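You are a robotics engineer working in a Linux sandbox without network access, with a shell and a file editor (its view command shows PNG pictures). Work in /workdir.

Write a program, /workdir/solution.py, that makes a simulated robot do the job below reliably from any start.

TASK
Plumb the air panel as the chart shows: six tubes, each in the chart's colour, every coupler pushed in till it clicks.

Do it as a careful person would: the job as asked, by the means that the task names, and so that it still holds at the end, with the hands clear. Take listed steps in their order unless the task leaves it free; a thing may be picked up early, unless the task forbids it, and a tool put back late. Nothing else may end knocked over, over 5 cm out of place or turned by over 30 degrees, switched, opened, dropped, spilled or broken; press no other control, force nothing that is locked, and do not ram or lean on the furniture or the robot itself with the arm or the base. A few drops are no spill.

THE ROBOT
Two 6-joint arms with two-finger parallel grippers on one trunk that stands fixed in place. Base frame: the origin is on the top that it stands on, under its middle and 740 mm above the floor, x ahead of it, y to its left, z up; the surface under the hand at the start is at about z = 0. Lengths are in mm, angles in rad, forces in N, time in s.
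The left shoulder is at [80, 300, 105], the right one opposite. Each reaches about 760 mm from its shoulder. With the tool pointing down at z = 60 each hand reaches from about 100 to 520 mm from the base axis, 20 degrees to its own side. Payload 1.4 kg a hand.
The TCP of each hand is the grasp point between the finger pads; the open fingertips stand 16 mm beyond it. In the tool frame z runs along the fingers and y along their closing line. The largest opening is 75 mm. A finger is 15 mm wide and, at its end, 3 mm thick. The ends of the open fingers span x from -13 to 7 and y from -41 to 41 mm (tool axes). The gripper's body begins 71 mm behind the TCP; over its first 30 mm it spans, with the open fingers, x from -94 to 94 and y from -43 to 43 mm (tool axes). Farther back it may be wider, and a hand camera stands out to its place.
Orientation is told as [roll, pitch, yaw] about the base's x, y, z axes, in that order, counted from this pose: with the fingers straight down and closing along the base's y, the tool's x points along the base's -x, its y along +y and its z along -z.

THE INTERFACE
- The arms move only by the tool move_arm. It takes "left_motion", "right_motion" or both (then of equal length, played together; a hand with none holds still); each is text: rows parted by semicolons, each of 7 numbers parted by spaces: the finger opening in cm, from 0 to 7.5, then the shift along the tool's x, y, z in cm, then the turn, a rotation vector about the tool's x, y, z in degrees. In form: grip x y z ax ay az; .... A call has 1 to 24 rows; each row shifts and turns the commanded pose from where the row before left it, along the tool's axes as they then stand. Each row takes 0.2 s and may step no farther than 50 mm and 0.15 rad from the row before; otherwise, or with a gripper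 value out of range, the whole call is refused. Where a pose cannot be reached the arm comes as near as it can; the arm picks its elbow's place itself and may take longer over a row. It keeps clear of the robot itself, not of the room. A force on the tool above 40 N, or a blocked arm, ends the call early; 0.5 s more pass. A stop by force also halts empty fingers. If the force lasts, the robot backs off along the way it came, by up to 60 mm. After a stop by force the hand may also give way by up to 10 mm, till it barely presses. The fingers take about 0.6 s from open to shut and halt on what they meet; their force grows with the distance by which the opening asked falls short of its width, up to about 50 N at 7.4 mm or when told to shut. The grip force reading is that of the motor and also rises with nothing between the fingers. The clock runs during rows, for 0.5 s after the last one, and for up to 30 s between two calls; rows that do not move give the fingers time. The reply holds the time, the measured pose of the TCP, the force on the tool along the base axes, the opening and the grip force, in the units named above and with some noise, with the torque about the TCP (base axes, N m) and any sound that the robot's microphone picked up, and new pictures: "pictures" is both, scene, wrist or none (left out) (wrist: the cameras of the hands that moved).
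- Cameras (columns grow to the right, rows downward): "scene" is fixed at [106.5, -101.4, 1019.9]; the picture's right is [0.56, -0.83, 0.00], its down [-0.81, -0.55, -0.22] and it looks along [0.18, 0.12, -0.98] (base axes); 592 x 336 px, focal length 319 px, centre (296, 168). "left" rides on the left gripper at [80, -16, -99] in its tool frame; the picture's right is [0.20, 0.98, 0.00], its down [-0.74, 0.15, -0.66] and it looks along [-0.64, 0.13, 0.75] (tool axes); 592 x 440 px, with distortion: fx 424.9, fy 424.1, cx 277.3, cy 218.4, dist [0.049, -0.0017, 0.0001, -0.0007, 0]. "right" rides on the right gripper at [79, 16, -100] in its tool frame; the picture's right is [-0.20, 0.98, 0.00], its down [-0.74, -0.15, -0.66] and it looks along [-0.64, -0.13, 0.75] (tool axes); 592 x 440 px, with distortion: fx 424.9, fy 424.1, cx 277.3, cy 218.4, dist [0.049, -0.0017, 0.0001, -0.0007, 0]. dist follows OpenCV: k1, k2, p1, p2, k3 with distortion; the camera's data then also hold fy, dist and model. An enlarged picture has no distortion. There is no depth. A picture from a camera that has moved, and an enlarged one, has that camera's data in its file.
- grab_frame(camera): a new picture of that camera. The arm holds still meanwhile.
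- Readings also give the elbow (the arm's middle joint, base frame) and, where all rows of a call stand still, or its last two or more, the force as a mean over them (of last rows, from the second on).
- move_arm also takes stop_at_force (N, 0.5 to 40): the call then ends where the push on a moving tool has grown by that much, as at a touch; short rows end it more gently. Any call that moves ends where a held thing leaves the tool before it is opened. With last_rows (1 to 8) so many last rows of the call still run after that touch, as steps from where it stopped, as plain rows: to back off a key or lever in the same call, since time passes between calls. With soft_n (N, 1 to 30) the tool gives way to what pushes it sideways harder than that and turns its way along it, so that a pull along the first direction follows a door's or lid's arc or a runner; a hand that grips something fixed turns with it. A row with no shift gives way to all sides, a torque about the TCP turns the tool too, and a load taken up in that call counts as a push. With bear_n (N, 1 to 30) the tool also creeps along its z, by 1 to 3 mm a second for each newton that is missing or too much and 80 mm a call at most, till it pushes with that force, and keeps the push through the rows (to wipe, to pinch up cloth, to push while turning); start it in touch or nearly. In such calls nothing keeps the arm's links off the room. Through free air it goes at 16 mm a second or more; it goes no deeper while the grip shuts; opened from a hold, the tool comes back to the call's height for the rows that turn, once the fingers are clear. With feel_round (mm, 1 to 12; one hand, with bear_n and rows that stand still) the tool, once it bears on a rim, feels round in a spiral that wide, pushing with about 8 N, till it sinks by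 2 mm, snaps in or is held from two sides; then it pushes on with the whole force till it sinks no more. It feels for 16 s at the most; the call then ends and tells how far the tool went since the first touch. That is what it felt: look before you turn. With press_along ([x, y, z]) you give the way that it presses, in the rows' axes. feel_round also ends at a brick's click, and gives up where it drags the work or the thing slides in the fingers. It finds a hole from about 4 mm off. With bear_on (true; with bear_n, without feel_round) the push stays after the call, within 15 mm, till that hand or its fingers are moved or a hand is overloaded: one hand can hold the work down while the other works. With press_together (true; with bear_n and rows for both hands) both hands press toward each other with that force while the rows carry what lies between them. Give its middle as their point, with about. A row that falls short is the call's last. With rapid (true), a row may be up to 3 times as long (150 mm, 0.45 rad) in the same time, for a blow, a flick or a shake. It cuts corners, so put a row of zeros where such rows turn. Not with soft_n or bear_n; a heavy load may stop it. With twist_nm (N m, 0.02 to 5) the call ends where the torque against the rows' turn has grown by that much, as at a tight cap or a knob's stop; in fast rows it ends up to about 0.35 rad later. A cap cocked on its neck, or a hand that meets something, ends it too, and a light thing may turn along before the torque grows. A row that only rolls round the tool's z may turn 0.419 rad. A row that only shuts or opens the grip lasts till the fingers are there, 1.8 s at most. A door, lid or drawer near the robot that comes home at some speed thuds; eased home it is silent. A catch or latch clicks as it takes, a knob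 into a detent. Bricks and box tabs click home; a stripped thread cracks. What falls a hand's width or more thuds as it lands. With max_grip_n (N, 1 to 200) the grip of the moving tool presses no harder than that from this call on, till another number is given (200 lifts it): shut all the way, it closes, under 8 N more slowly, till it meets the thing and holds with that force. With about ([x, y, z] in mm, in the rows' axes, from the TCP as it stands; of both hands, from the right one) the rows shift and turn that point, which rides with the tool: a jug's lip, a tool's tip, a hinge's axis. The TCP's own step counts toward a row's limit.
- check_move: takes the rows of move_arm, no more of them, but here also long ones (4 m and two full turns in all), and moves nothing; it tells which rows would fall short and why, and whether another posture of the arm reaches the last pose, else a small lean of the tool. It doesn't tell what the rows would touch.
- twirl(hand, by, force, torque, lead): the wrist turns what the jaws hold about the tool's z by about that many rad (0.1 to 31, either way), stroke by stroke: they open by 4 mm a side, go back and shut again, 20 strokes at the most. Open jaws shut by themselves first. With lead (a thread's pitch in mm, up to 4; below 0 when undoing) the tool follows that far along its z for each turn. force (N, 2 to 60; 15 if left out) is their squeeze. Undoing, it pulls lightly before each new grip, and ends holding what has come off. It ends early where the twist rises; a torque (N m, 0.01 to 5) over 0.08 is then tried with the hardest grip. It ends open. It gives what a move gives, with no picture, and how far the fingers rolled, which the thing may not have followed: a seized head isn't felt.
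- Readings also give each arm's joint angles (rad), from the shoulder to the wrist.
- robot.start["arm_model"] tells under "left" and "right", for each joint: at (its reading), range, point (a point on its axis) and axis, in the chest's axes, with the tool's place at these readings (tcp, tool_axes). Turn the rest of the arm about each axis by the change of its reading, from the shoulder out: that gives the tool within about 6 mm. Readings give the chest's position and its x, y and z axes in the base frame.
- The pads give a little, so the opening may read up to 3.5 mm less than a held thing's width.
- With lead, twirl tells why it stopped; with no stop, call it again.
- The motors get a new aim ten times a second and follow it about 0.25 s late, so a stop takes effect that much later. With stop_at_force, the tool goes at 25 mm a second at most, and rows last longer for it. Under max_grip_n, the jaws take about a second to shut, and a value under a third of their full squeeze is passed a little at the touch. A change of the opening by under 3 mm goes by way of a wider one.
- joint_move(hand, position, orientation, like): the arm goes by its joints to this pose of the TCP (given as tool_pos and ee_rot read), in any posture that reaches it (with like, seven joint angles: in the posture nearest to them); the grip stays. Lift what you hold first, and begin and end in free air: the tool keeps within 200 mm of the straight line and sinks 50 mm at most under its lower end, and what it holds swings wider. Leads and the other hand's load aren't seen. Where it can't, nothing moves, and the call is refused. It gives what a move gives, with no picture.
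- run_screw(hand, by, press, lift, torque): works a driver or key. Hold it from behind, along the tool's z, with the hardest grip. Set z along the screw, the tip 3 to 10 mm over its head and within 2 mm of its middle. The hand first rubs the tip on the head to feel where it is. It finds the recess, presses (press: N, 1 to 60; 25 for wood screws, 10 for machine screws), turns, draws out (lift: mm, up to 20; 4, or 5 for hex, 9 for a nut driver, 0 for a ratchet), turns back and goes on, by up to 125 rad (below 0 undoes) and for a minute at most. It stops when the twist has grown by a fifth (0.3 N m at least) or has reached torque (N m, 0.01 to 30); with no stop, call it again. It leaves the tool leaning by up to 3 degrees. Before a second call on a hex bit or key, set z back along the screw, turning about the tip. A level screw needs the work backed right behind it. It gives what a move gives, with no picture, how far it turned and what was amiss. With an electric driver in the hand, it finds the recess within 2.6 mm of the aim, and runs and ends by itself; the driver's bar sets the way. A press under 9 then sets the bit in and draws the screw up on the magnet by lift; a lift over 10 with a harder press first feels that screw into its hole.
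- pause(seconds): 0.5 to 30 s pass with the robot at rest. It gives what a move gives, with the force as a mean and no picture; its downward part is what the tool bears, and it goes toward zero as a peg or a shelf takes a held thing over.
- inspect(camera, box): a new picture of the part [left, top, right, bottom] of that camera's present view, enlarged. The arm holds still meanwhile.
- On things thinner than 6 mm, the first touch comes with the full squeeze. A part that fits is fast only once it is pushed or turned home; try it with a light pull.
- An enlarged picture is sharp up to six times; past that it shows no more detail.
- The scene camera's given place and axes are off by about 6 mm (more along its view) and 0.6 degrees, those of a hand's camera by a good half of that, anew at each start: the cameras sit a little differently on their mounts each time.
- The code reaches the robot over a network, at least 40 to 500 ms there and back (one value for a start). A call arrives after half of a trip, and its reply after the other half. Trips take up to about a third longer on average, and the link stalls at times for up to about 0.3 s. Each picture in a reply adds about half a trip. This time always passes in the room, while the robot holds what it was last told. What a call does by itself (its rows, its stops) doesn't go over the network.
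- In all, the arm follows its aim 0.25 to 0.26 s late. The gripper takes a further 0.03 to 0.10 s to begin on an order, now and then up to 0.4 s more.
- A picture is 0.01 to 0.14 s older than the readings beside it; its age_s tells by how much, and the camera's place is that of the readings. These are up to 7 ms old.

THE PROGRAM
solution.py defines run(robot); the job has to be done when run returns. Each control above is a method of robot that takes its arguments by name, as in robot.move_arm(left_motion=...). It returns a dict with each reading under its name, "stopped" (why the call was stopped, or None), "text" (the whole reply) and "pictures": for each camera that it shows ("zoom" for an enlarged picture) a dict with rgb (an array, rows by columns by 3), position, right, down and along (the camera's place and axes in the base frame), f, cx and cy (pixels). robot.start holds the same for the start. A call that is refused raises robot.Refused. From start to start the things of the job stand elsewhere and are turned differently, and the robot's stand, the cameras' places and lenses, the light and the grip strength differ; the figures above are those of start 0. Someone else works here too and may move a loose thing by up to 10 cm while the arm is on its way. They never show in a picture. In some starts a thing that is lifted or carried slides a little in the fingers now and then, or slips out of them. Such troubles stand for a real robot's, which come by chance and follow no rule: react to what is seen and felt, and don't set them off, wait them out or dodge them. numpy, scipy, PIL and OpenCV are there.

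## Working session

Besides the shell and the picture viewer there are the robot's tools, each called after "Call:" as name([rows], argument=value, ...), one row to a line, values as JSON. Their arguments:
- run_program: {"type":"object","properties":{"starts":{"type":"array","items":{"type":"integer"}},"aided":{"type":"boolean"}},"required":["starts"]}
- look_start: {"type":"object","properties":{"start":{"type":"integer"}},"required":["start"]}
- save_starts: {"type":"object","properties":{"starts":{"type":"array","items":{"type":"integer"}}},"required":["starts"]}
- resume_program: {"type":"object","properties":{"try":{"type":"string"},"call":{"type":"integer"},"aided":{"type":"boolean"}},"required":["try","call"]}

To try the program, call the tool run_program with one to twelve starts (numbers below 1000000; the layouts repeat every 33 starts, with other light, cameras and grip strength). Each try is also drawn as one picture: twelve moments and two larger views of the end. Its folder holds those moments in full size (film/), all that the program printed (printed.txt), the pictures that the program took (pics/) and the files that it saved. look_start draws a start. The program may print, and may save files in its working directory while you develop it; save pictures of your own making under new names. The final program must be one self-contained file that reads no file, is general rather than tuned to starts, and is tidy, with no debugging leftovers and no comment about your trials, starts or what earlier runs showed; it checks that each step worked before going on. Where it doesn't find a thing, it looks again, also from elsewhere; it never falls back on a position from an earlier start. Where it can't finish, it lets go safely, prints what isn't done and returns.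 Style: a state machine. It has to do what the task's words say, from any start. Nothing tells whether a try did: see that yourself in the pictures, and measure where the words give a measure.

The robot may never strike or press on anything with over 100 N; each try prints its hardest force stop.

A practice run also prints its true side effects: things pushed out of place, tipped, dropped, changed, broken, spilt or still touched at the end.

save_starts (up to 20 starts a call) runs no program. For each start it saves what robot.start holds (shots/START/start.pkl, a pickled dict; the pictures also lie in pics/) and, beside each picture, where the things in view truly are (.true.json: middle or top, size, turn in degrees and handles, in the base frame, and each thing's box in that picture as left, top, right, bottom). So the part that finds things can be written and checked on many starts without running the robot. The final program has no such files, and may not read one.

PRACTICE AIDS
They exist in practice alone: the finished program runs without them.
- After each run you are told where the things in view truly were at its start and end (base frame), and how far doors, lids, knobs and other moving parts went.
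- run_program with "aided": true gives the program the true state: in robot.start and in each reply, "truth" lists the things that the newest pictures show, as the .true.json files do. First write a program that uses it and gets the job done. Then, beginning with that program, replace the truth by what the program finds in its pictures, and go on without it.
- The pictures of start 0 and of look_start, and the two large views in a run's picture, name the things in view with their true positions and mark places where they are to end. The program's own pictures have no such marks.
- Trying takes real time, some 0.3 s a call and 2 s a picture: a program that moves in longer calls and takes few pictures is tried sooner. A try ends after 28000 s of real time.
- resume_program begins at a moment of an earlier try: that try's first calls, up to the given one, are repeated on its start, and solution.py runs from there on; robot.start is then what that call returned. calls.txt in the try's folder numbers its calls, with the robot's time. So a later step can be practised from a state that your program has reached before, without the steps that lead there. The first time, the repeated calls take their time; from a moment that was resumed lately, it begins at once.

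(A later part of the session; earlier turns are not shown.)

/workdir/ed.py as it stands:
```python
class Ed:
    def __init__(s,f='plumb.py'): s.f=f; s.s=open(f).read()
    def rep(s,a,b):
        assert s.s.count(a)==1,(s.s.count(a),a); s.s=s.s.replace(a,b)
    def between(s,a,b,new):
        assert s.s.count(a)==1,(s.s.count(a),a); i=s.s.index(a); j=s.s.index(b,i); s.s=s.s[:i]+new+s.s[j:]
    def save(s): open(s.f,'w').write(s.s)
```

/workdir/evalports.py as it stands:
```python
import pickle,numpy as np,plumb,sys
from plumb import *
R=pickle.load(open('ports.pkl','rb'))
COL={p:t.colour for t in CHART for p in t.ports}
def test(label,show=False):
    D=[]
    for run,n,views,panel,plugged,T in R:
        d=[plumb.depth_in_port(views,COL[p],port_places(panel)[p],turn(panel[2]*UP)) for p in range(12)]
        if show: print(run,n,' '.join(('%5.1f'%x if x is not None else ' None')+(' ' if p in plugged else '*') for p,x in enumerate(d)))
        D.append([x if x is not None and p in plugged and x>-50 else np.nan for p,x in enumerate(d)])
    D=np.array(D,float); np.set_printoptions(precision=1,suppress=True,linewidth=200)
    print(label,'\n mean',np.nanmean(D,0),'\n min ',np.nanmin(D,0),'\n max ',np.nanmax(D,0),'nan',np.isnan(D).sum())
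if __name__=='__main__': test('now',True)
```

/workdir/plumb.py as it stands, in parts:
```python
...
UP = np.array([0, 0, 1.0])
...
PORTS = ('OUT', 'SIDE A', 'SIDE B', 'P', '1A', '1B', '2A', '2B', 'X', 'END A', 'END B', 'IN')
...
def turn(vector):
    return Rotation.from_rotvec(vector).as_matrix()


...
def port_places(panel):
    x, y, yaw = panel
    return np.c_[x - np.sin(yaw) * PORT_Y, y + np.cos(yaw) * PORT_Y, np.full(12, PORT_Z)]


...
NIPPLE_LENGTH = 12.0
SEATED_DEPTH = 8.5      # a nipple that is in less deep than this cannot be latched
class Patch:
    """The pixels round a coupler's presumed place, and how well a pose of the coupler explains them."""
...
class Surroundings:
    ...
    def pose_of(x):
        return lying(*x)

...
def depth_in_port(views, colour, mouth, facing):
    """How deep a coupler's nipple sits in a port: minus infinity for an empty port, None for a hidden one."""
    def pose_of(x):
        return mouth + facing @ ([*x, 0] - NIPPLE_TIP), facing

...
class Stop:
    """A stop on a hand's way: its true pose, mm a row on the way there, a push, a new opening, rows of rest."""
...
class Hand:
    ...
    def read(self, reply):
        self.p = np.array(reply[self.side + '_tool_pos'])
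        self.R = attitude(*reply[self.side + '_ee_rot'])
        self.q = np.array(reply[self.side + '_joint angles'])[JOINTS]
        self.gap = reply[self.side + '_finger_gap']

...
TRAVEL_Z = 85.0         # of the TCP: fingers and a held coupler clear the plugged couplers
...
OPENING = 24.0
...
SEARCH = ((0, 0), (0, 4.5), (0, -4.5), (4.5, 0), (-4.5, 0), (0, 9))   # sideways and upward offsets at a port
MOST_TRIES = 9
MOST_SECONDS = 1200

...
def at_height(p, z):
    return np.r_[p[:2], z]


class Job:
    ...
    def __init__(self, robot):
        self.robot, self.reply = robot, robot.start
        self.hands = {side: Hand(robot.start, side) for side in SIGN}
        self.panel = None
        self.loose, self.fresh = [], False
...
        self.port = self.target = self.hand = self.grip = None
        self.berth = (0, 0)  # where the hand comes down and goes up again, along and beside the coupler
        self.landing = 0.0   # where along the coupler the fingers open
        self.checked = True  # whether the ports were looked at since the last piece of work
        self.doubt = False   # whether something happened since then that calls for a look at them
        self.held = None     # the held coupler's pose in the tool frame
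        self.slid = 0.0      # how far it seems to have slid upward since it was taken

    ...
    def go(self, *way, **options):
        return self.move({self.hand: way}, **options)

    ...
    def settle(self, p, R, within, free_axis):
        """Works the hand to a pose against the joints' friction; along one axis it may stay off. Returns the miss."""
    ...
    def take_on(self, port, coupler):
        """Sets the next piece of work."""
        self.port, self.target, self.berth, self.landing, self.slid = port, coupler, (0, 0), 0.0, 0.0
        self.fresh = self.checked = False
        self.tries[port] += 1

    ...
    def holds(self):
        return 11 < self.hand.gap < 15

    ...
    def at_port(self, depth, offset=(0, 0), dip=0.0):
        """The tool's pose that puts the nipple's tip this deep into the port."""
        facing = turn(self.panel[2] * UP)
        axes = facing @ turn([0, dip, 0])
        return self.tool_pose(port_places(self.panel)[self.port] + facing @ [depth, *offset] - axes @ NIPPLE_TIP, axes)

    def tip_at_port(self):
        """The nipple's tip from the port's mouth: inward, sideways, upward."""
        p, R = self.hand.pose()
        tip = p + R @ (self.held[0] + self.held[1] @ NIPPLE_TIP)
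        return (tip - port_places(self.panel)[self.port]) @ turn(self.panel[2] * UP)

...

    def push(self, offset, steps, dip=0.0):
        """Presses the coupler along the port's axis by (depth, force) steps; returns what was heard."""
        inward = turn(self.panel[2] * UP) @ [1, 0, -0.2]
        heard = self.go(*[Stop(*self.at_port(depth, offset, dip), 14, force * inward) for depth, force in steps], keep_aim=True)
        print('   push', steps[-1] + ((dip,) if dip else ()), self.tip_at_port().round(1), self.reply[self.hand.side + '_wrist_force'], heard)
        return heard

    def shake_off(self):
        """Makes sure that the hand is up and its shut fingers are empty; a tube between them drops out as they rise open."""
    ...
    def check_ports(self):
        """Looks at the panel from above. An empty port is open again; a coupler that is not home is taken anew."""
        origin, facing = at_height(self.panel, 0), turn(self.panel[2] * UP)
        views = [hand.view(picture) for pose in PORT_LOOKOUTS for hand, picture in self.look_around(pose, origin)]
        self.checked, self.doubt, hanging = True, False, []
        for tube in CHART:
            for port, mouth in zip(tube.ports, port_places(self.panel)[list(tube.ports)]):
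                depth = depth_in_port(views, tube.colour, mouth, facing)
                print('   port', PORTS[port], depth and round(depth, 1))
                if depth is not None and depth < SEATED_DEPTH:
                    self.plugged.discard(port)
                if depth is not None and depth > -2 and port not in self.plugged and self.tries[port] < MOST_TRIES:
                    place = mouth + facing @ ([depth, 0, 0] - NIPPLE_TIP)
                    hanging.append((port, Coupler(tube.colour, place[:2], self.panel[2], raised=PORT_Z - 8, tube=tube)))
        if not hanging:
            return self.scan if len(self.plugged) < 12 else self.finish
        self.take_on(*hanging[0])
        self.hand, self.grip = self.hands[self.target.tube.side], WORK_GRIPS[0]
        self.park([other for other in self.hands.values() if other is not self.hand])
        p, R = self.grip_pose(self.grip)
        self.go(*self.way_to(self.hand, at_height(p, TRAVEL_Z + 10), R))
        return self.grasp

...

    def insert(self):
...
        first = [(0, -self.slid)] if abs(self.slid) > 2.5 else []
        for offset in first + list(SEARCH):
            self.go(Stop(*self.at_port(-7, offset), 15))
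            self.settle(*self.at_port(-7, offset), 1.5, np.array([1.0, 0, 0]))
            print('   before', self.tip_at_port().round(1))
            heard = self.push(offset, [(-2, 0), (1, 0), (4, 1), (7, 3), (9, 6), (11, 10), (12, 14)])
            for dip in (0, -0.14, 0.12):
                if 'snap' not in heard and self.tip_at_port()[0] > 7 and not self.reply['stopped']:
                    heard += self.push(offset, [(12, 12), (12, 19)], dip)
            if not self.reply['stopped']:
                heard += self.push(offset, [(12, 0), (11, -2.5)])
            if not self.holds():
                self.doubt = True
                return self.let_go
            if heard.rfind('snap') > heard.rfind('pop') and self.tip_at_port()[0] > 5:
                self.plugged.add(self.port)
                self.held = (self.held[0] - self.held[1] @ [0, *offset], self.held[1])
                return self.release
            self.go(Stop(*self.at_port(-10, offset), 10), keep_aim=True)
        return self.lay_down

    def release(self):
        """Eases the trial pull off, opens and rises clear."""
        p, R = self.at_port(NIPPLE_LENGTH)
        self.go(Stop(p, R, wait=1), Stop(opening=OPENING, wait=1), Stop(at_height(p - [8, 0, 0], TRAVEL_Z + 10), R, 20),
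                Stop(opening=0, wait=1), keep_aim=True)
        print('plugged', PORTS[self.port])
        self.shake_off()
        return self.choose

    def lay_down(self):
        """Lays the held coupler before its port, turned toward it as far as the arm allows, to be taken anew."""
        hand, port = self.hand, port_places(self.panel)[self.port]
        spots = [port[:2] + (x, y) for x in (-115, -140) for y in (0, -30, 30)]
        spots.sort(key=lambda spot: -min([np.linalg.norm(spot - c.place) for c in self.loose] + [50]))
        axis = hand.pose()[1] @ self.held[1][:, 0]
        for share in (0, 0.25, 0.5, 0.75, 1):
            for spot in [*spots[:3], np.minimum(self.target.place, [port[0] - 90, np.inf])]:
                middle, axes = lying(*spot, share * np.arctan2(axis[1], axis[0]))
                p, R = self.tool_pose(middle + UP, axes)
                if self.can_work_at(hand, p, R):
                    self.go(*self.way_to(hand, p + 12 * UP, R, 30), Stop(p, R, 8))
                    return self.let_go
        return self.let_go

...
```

```bash
cd /workdir && python3 - <<'E'
from ed import Ed
e=Ed()
e.rep('''    """The pixels round a coupler's presumed place, and how well a pose of the coupler explains them."""

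    def __init__(self, view, colour, pose, margin, grain):
        self.view, self.colour, self.blur = view, colour, 1.5 * grain
''','''    """The pixels round a coupler's presumed place, and how well a pose of the coupler explains them.

    Paint that the pose leaves unexplained may be a neighbour's; it counts by the weight stray.
    """

    def __init__(self, view, colour, pose, margin, grain, stray=0.5):
        self.view, self.colour, self.blur, self.stray = view, colour, 1.5 * grain, stray
''')
e.rep('''        """Paint that the coupler leaves unexplained counts less than paint that is missing: it may be a neighbour's."""\n''','')
e.rep("0.5 * missing)","self.stray * missing)")
e.rep("Patch(view, colour, pose_of([8, 0]), 11, 0.8)","Patch(view, colour, pose_of([8, 0]), 11, 0.8, stray=1.0)")
e.save()
E
cat > a_.py <<'E'
from evalports import *
test('sym')
for run,n,views,panel,plugged,T in R:
    if run=='020_start47' and n==137: print([depth_in_port(views,COL[p],port_places(panel)[p],turn(panel[2]*UP)) for p in range(12)],T)
E
python3 a_.py;  python3 brief.py 022_start51 022_start62 022_start60 022_start47 022_start42 022_start38 022_start33 022_start50 | cut -c1-380 | grep -v "check_ports$\|finish$"
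```

```text
sym 
 mean [11.2 12.1 11.7 11.6 12.4 12.7 12.3 12.7 11.7 11.8 12.1 11.1] 
 min  [ 9.9 10.7  9.5 10.5 10.2 11.  10.8 10.6 10.4 10.8 11.2  5.3] 
 max  [12.7 14.3 13.7 13.8 14.4 15.1 13.9 14.6 13.5 13.4 13.7 12.7] nan 21
[np.float64(11.756808484158539), np.float64(12.994015688406677), np.float64(12.917496638315141), np.float64(12.631070513648831), np.float64(13.417965728761079), np.float64(13.322355255423567), np.float64(11.846098354439087), -inf, -inf, np.float64(12.017500746653056), -inf, np.float64(5.255665062729933)] {(300.0, 'black coupler'): [435.0, 300.0, 40.0], (90.0, 'black coupler'): [435.0, 90.0, 40.0], (220.0, 'blue coupler'): [435.0, 220.0, 40.0], (50.0, 'blue coupler'): [435.0, 50.0, 40.0], (170.0, 'yellow coupler'): [435.0, 170.0, 40.0], (10.0, 'yellow coupler'): [435.0, 10.0, 40.0], (-30.0, 'blue coupler'): [435.0, -30.0, 40.0], (-190.0, 'blue coupler'): [435.0, -190.0, 40.0], (-110.0, 'yellow coupler'): [367.0, -110.0, 7.0], (-230.0, 'yellow coupler'): [347.0, -227.0, 7.0]}
===== 022_start51
[0 t=0] survey stock al265,327/29 al296,272/31 ul351,215/-21 ul327,155/-21 ll374,81/17 ll394,20/17 ur374,-41/15 ur393,-102/15 lr311,-146/11(0.98,0.15) lr324,-208/11 ar252,-272/38 ar292,-323/37
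[82 t=133] 2B H313,-146/11(0.74,0.23) G(7,14,7) z1.6 g12.9 s-0.5 P14:16,-2,0 P19:18,-3,0 P19, -0.14:18,-3,2 P19, 0.12:14,-3,0 P14:8,-2,3 P19:17,-2,1 P19, -0.14:18,-2,3 P19, 0.12:14,-3,0 snap >> call 104 heard: pop P14:10,-2,-3 P19:11,-3,-2 P19, -0.14:15,-3,0 P19, 0.12:14,-3,-1 P14:8,4,-1 P19:10,3,-1 P19, -0.14:9,3,-3 P19, 0.12:10,3,-3 P14:16,-2,0 P19:17,-2,1 P19, -0.14:18,-3,3 
[134 t=216] lay_down
[136 t=219] let_go
[139 t=225] scan stock al256,309/66 al372,233/44 lr331,-73/3(0.84,0.14) lr331,-211/-25 ar251,-273/38 ar291,-323/37
===== 022_start62
[0 t=0] survey stock al268,265/26 ul388,230/-27 ul357,173/-25 al289,170/12 ll368,109/-26 ll338,53/-28 ur367,-24/-5 ur359,-88/-8 lr321,-183/-1 lr319,-247/-2 ar369,-337/13 ar387,-398/12
[17 t=36] 2A H371,-25/37 H372,-25/38 G z-1. g13.0 s0.5 P14:17,-2,0 snap OK
[103 t=184] P H311,146/35(0.65,0.11)
[106 t=188] scan stock al314,166/14(0.74,0.39) al310,145/34(0.69,0.08) ar369,-337/13 ar387,-398/13
[133 t=240] OUT H316,167/14(0.66,0.42) G(-21,35,-21) z0.1 g13.1 s0.0 P14:6,1,-3 P14:3,0,6 P14:1,0,-7 P14:1,5,-1 P14:1,-3,-1 P14:4,0,7
[167 t=296] lay_down
[169 t=299] let_go
[170 t=302] scan stock al326,301/9 al322,146/-36
===== 022_start60
[0 t=0] survey stock al349,433/-26 al317,376/-25 ul375,278/6 ul384,214/6 ll342,158/15 ll345,101/15 ur351,60/-4 ur354,-1/-4 lr297,-77/13 lr312,-141/13 ar358,-206/-12 ar343,-268/-12
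[39 t=72] END A H333,18/-47
[42 t=77] scan stock al350,434/-26 al320,377/-25 ul375,278/6 ul384,214/6 ur378,42/-63 ur330,17/-43 lr297,-79/13 lr311,-141/13 ar355,-206/-9 ar341,-269/-10
[45 t=84] 2A H381,44/-60(0.8,0.02)(-0.47,-0.4)dip12l G z0.7 g12.6 s0.0 P14:4,3,-2 P14:3,1,3 P14:3,1,-7 P14:9,5,-2 P19:12,5,-1 P19, -0.14:12,5,0 P19, 0.12:15,5,-1 snap OK
[82 t=152] 2B H299,-79/13 G z0.4 g12.9 s2.0 P14:9,-2,0 P19:21,-5,-2 snap OK
===== 022_start47
[0 t=0] survey stock al324,355/-22 al301,297/-20 ul273,194/8 ll384,148/5 ul283,131/8(0.91,0.15) ll391,82/6 ur356,-24/0 ur357,-88/0 lr308,-162/33 lr336,-218/-156 ar400,-263/-23 ar372,-321/-26
[87 t=155] 1A H288,131/6(0.78,0.18) G(-14,14,-14) z0.3 g12.9 s-9.5 P14:10,4,8 P19:11,5,7 P19, -0.14:10,6,6 P19, 0.12:12,5,4 P14:19,3,0 P19:22,5,1 snap OK
===== 022_start42
[0 t=0] survey stock al330,355/-4 al321,292/-4 ul315,246/10 ul329,185/12 ll345,108/-2 ll341,45/-2 ur391,10/-2 lr264,-16/0 ur387,-53/-3 lr269,-79/2 ar375,-233/10 ar389,-295/10
[44 t=74] 2A H399,12/12(0.9,0.01) G(-7,7,0) z2.6 g13.0 s1.0 P14:18,-2,0 snap OK
[58 t=92] END B H290,-77/-2(0.75,0.26)
[60 t=94] scan stock al332,355/-5 al323,291/-4 ul316,247/11 ul331,185/13(0.89,0.20) lr307,-42/-19 lr291,-76/-2(0.83,0.18) ar376,-234/10 ar390,-297/10
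===== 022_start38
[0 t=0] survey stock al378,372/14 al391,308/13 ul290,127/-8 ll389,108/6 ul279,62/-7 ll397,44/6 ur396,-69/-4 ur389,-133/-4 lr277,-150/37 lr315,-202/35 ar369,-338/13 ar387,-399/13
[54 t=93] SIDE A H320,66/7dip4
[56 t=95] scan stock al376,371/14 al391,309/13 ul318,68/7 lr278,-153/35 lr316,-205/35 ar370,-339/13 ar387,-400/13 stock al378,372/10 al391,309/13 ul318,68/7 lr278,-153/35 lr316,-205/35 ar370,-338/16 ar387,-400/13 stock al378,372/10 al391,310/12 ul318,68/7 lr278,-153/35 lr314,-203/35 ar370,-338/16 ar387,-400/13 stock al378,372/10 al391,309/14 ul304,120/-1(0.61,0.33) ul318,68/7 l
===== 022_start33
[0 t=0] survey stock al364,372/-16 al344,311/-16 ul292,188/0 ul288,123/0(0.93,0.21) ll387,118/-7 ll376,54/-7 ur334,-39/2 ur341,-104/5 lr376,-184/5 ar304,-190/18(0.79,0.18) lr382,-247/6 ar314,-259/0(0.79,0.20)
[78 t=136] 1A H311,93/-3
[81 t=140] scan stock al363,371/-16 al343,310/-16 ul291,188/0 ul310,94/-3 ar303,-207/2(0.66,0.08) ar313,-221/13(0.75,0.19)
[94 t=164] 1A H304,73/-74(0.81,0.22)dip-5 H304,73/-57(0.82,0.15) G(-7,21,0) z2.4 g13.0 s0.0 P14:17,1,0 snap OK
[132 t=229] X H300,-208/1(0.7,0.2)dip-5 G(-28,14,-19) z-0.6 g12.8 s-1.5 P14:3,-1,-1 P14:9,-1,4 P19:13,-1,5 P19, -0.14:13,-1,5 snap OK
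===== 022_start50
[0 t=0] survey stock al332,322/32 al367,270/30 ul302,201/11 ul327,151/13 ll395,99/-1 ll392,35/-1 ur383,-62/0 lr319,-83/6 ur386,-125/2(0.79,0.02) lr326,-146/5 ar405,-284/-15 ar386,-344/-20
[69 t=128] SIDE A H312,208/56 H313,208/57(0.92,0.11) G(-7,-14,-7) z0.3 g13.0 s1.0 P14:17,1,0 snap OK
[83 t=153] END B H326,-146/8(0.68,0.19) G(0,21,0) z2.8 g12.7 s1.5 P14:13,0,-1 P19:17,0,0 snap OK
```

```bash
cd /workdir && cat > a_.py <<'E'
import glob,re,numpy as np
for f in sorted(glob.glob('runs/022*/log.txt')):
    L=open(f).read().split('\n')
    for i,l in enumerate(L):
        if l.startswith('   held'):
            j=i+1
            while j<len(L) and not re.match(r'\[.*\] (release|lay_down|let_go)',L[j]): j+=1
            n=sum(x.startswith('   push') for x in L[i:j])
            m=re.match(r'   T \[(.*), (.*), (.*)\] (\S+) (\S+)',L[i+1])
            if n>2 or (m and float(m[1])<420 and (abs(float(m[5])-90)>3 or abs(float(m[4]))>3)):
                k=max(q for q in range(i) if L[q].startswith('   hover'))
                print(f[9:16],L[i-1][:6],'pushes',n,L[k][8:].replace('(-0.47, 0)',''),'|',L[k+1].strip(),'|',L[i-2].strip(),'|',l.strip(),'|',L[i+1].strip())
E
python3 a_.py
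```

```text
start33 [140 t pushes 6  [ 300.8 -208.4] 1.0 0.7 0.2  dip -5  | T [435.0, 90.0, 40.0] 0.0 90 | grip (-28, 14, -19) [ 0.7  0.3 -0.6] 12.8 | held [-6.7 -0.  14.7] slid -1.5 | T [435.0, 90.0, 40.0] 0.0 90
start37 [120 t pushes 2  [ 337. -284.] -2.9 0.93 0.0  dip 1  | T [395.0, 273.0, 7.0] 14.0 90 | grip (0, 0, 0) [ 1.  -0.7  0. ] 12.6 | held [-6.   0.  15.2] slid 0.0 | T [395.0, 273.0, 7.0] 14.0 90
start37 [132 t pushes 2  [ 323.1 -324.7] -73.3 0.95 0.0  dip 0  | T [395.0, 273.0, 7.0] 14.0 90 | grip (0, 0, 0) [-0.1 -0.2 -0.4] 12.6 | held [-7.   0.  15.2] slid -0.5 | T [395.0, 273.0, 7.0] 14.0 90
start38 [124 t pushes 2  [ 370.6 -339.3] 16.5 0.92 0.0  dip 1  | T [384.0, 315.0, 7.0] 12.0 90 | grip (0, 0, 0) [-0.5 -0.  -0.6] 12.9 | held [-7.5 -0.  15.3] slid 0.0 | T [384.0, 315.0, 7.0] 12.0 90
start38 [136 t pushes 2  [ 371.3 -338.2] -57.8 0.96 0.0  dip 0  | T [384.0, 315.0, 7.0] 12.0 90 | grip (0, 0, 0) [-0.3  0.1  0.2] 12.9 | held [-7.1  0.  15.9] slid 0.0 | T [384.0, 315.0, 7.0] 12.0 90
start40 [120 t pushes 2  [ 384.3 -332.1] -13.5 0.92 0.0  dip 1  | T [376.0, 253.0, 7.0] 37.0 90 | grip (0, 0, 0) [ 1.1 -0.1  1. ] 12.7 | held [-5.4 -0.  16. ] slid 0.0 | T [376.0, 253.0, 7.0] 37.0 90
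start40 [132 t pushes 2  [ 370.8 -376.2] -64.0 0.93 0.0  dip 0  | T [376.0, 253.0, 7.0] 37.0 90 | grip (0, 0, 0) [ 0.9  0.5 -0.3] 12.7 | held [-7.1 -0.  15.3] slid 0.5 | T [376.0, 253.0, 7.0] 37.0 90
start42 [85 t= pushes 2  [353.3 -75. ] 24.7 0.95 0.09  dip 9  | T [364.0, -74.0, 9.0] 24.0 79 | grip (0, 0, 0) [-0.4  1.4 -0.5] 12.7 | held [-6.6 -0.  15.2] slid 1.5 | T [392.0, -20.0, 40.0] 1.0 95
start47 [96 t= pushes 8  [288.3 131. ] 6.1 0.78 0.18  dip -3  | T [299.0, 123.0, 7.0] 6.0 90 | grip (-14, 14, -14) [-1.5 -0.9  0.3] 12.9 | held [-8.3  0.  16.6] slid -9.5 | T [385.0, 51.0, 43.0] 0.0 88
start47 [130 t pushes 2  [ 406.8 -268.2] -37.2 0.9 0.0  dip 1  | T [326.0, 285.0, 7.0] -25.0 90 | grip (-7, -7, 0) [ 1.3  0.2 -0.3] 12.5 | held [-6.2 -0.  15. ] slid 0.0 | T [326.0, 285.0, 7.0] -25.0 90
start47 [143 t pushes 2  [ 371.3 -318.8] -56.5 0.94 0.0  dip 0  | T [326.0, 285.0, 7.0] -25.0 90 | grip (0, 0, 0) [-0.9 -0.6 -0.5] 12.9 | held [-7.2  0.  15.1] slid 0.0 | T [326.0, 285.0, 7.0] -25.0 90
start50 [91 t= pushes 3  [ 326.7 -146. ] 8.7 0.68 0.19  dip 0  | T [326.0, -153.0, 7.0] 7.0 90 | grip (0, 21, 0) [ 2.4 -0.4  2.8] 12.7 | held [-3.4  0.  17.1] slid 1.5 | T [386.0, -237.0, 42.0] 0.0 96
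start51 [90 t= pushes 30  [ 313.  -146.7] 11.4 0.74 0.23  dip 2  | T [310.0, -142.0, 7.0] 13.0 90 | grip (7, 14, 7) [ 4.  -0.6  1.6] 12.9 | held [-2.7  0.  15.4] slid -0.5 | T [384.0, -69.0, 38.0] 0.0 94
start51 [173 t pushes 2  [ 252.4 -273.9] 37.7 0.93 0.0  dip 0  | T [367.0, 236.0, 9.0] 45.0 77 | grip (0, 0, 0) [-1.   1.3 -0.2] 12.9 | held [-7.  -0.  15.4] slid 0.0 | T [367.0, 236.0, 9.0] 45.0 77
start51 [186 t pushes 2  [ 309.3 -319.5] -72.4 0.96 0.0  dip 0  | T [367.0, 236.0, 9.0] 45.0 77 | grip (0, 0, 0) [ 1.1 -0.6 -1. ] 12.9 | held [-6.6 -0.  14.3] slid 0.5 | T [367.0, 236.0, 9.0] 45.0 77
start51 [199 t pushes 2  [373.2 231.1] 46.0 0.89 0.18  dip 8  | T [367.0, 236.0, 9.0] 45.0 77 | grip (-7, 14, 0) [ 1.3  0.2 -0.5] 12.9 | held [-6.   0.  14.8] slid 1.0 | T [390.0, 92.0, 43.0] 1.0 94
start60 [50 t= pushes 11  [381.1  44.4] -60.7 0.8 0.02 (-0.47, -0.4) dip 12 l | T [383.0, 45.0, 9.0] -60.0 78 | grip (0, 0, 0) [-0.5  1.   0.7] 12.6 | held [-7.4  0.  16.3] slid 0.0 | T [392.0, 69.0, 39.0] -4.0 92
start60 [87 t= pushes 3  [299.4 -79.1] 13.4 0.97 0.02  dip 0  | T [302.0, -76.0, 7.0] 14.0 90 | grip (0, 0, 0) [-0.5  1.7  0.4] 12.9 | held [-6.8 -0.  16. ] slid 2.0 | T [387.0, 31.0, 40.0] 0.0 91
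start62 [114 t pushes 2  [ 369.9 -338.7] 16.3 0.91 0.0  dip 1  | T [318.0, 146.0, 7.0] 37.0 90 | grip (0, 0, 0) [-1.5  0.  -1.4] 12.8 | held [-8.8 -0.  14.9] slid -0.5 | T [318.0, 146.0, 7.0] 37.0 90
start62 [128 t pushes 2  [ 370.4 -335.2] -57.4 0.95 0.0  dip 0  | T [318.0, 146.0, 7.0] 37.0 90 | grip (0, 0, 0) [-0.2 -0.1  0. ] 12.8 | held [-7.   0.  15.6] slid 0.5 | T [318.0, 146.0, 7.0] 37.0 90
start62 [141 t pushes 12  [316.1 167.2] 14.9 0.66 0.42  dip 0  | T [323.0, 168.0, 8.0] 13.0 86 | grip (-21, 35, -21) [-0.6  0.9  0.1] 13.1 | held [-7.1 -0.  15.9] slid 0.0 | T [391.0, 300.0, 46.0] -3.0 89
start63 [124 t pushes 2  [ 316.6 -311.4] -6.2 0.92 0.0  dip 1  | T [322.0, 104.0, 7.0] 26.0 90 | grip (0, 0, 0) [ 0.5  1.1 -0.9] 12.9 | held [-7.  -0.  14.6] slid 1.0 | T [322.0, 104.0, 7.0] 26.0 90
start63 [137 t pushes 2  [ 315.8 -365.8] -74.0 0.96 0.0  dip 0  | T [322.0, 104.0, 7.0] 26.0 90 | grip (0, 0, 0) [-0.5  1.   0.6] 12.7 | held [-7.6  0.  16.6] slid 1.0 | T [322.0, 104.0, 7.0] 26.0 90
start63 [181 t pushes 30  [329.2 105.5] -49.7 0.62 0.22  dip -1  | T [335.0, 93.0, 7.0] -52.0 90 | grip (21, -7, 14) [ 6.7 -4.5  4. ] 13.3 | held [ 2.3 -0.  15.3] slid 1.0 | T [383.0, 38.0, 42.0] -1.0 91
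```

```bash
cd /workdir && python3 - <<'E'
from ed import Ed
e=Ed()
e.between("    def insert(self","    def lay_down(",'''    def insert(self):
        """Feeds the nipple into the port, searching round if it meets the face, and presses and rocks it till it clicks."""
        jams = 0
        for offset in [(0, -self.slid)] * int(abs(self.slid) > 2.5) + list(SEARCH):
            self.go(Stop(*self.at_port(-7, offset), 15))
            self.settle(*self.at_port(-7, offset), 1.5, np.array([1.0, 0, 0]))
            print('   before', self.tip_at_port().round(1))
            for steps, dip in PUSHES:
                heard = self.push(offset, steps, dip)
                if not self.holds():
                    self.doubt = True
                    return self.let_go
                if 'snap' in heard:
                    self.seat = self.at_port(NIPPLE_LENGTH, offset, dip)
                    return self.release
                if self.reply['stopped'] or self.tip_at_port()[0] < 7:
                    break
            jams += self.tip_at_port()[0] > 11
            self.go(Stop(*self.at_port(8, offset), 10), Stop(*self.at_port(-10, offset), 10), keep_aim=True)
            if jams == 2:
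                break
        return self.lay_down

    def release(self):
        """Eases the push off, opens and rises clear."""
        p, R = self.seat
        self.go(Stop(p, R, wait=1), Stop(opening=OPENING, wait=1), Stop(at_height(p - [8, 0, 0], TRAVEL_Z + 10), R, 20),
                Stop(opening=0, wait=1), keep_aim=True)
        self.plugged.add(self.port)
        print('plugged', PORTS[self.port])
        self.shake_off()
        return self.choose

''')
e.rep("MOST_TRIES = 9\n",'''# Pushes into a port, till one ends in a click: steps of (depth, force), and the dip of the nipple.
PUSHES = ((((-2, 0), (1, 0), (4, 1), (7, 3), (9, 6), (11, 10), (12, 14)), 0.0),
          *((((12, 12), (12, 19)), dip) for dip in (0.0, -0.14, 0.12)))
MOST_TRIES = 9
''')
e.rep("def push(self, offset, steps, dip=0.0):","def push(self, offset, steps, dip):")
e.rep("        self.slid = 0.0      # how far","        self.seat = None     # the tool's pose at the last click\n        self.slid = 0.0      # how far")
e.rep("self.plugged, self.tries = set(), np.zeros(12)","self.plugged, self.reseated, self.tries = set(), set(), np.zeros(12)")
e.rep('''                if depth is not None and depth < SEATED_DEPTH:
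''','''                if depth is not None and depth < (0 if port in self.reseated else SEATED_DEPTH):
''')
e.rep('''        self.take_on(*hanging[0])
''','''        self.take_on(*hanging[0])
        self.reseated.add(self.port)
''')
e.save()
E
python3 -c "import plumb"; python3 - <<'E'
hard={s%33 for s in [33,37,38,40,42,47,50,51,55,60,62,63]}
print([66+l for l in range(33) if l not in hard])
E
```

```text
[67, 68, 69, 72, 74, 76, 77, 78, 79, 81, 82, 85, 86, 87, 89, 90, 91, 92, 94, 97, 98]
```

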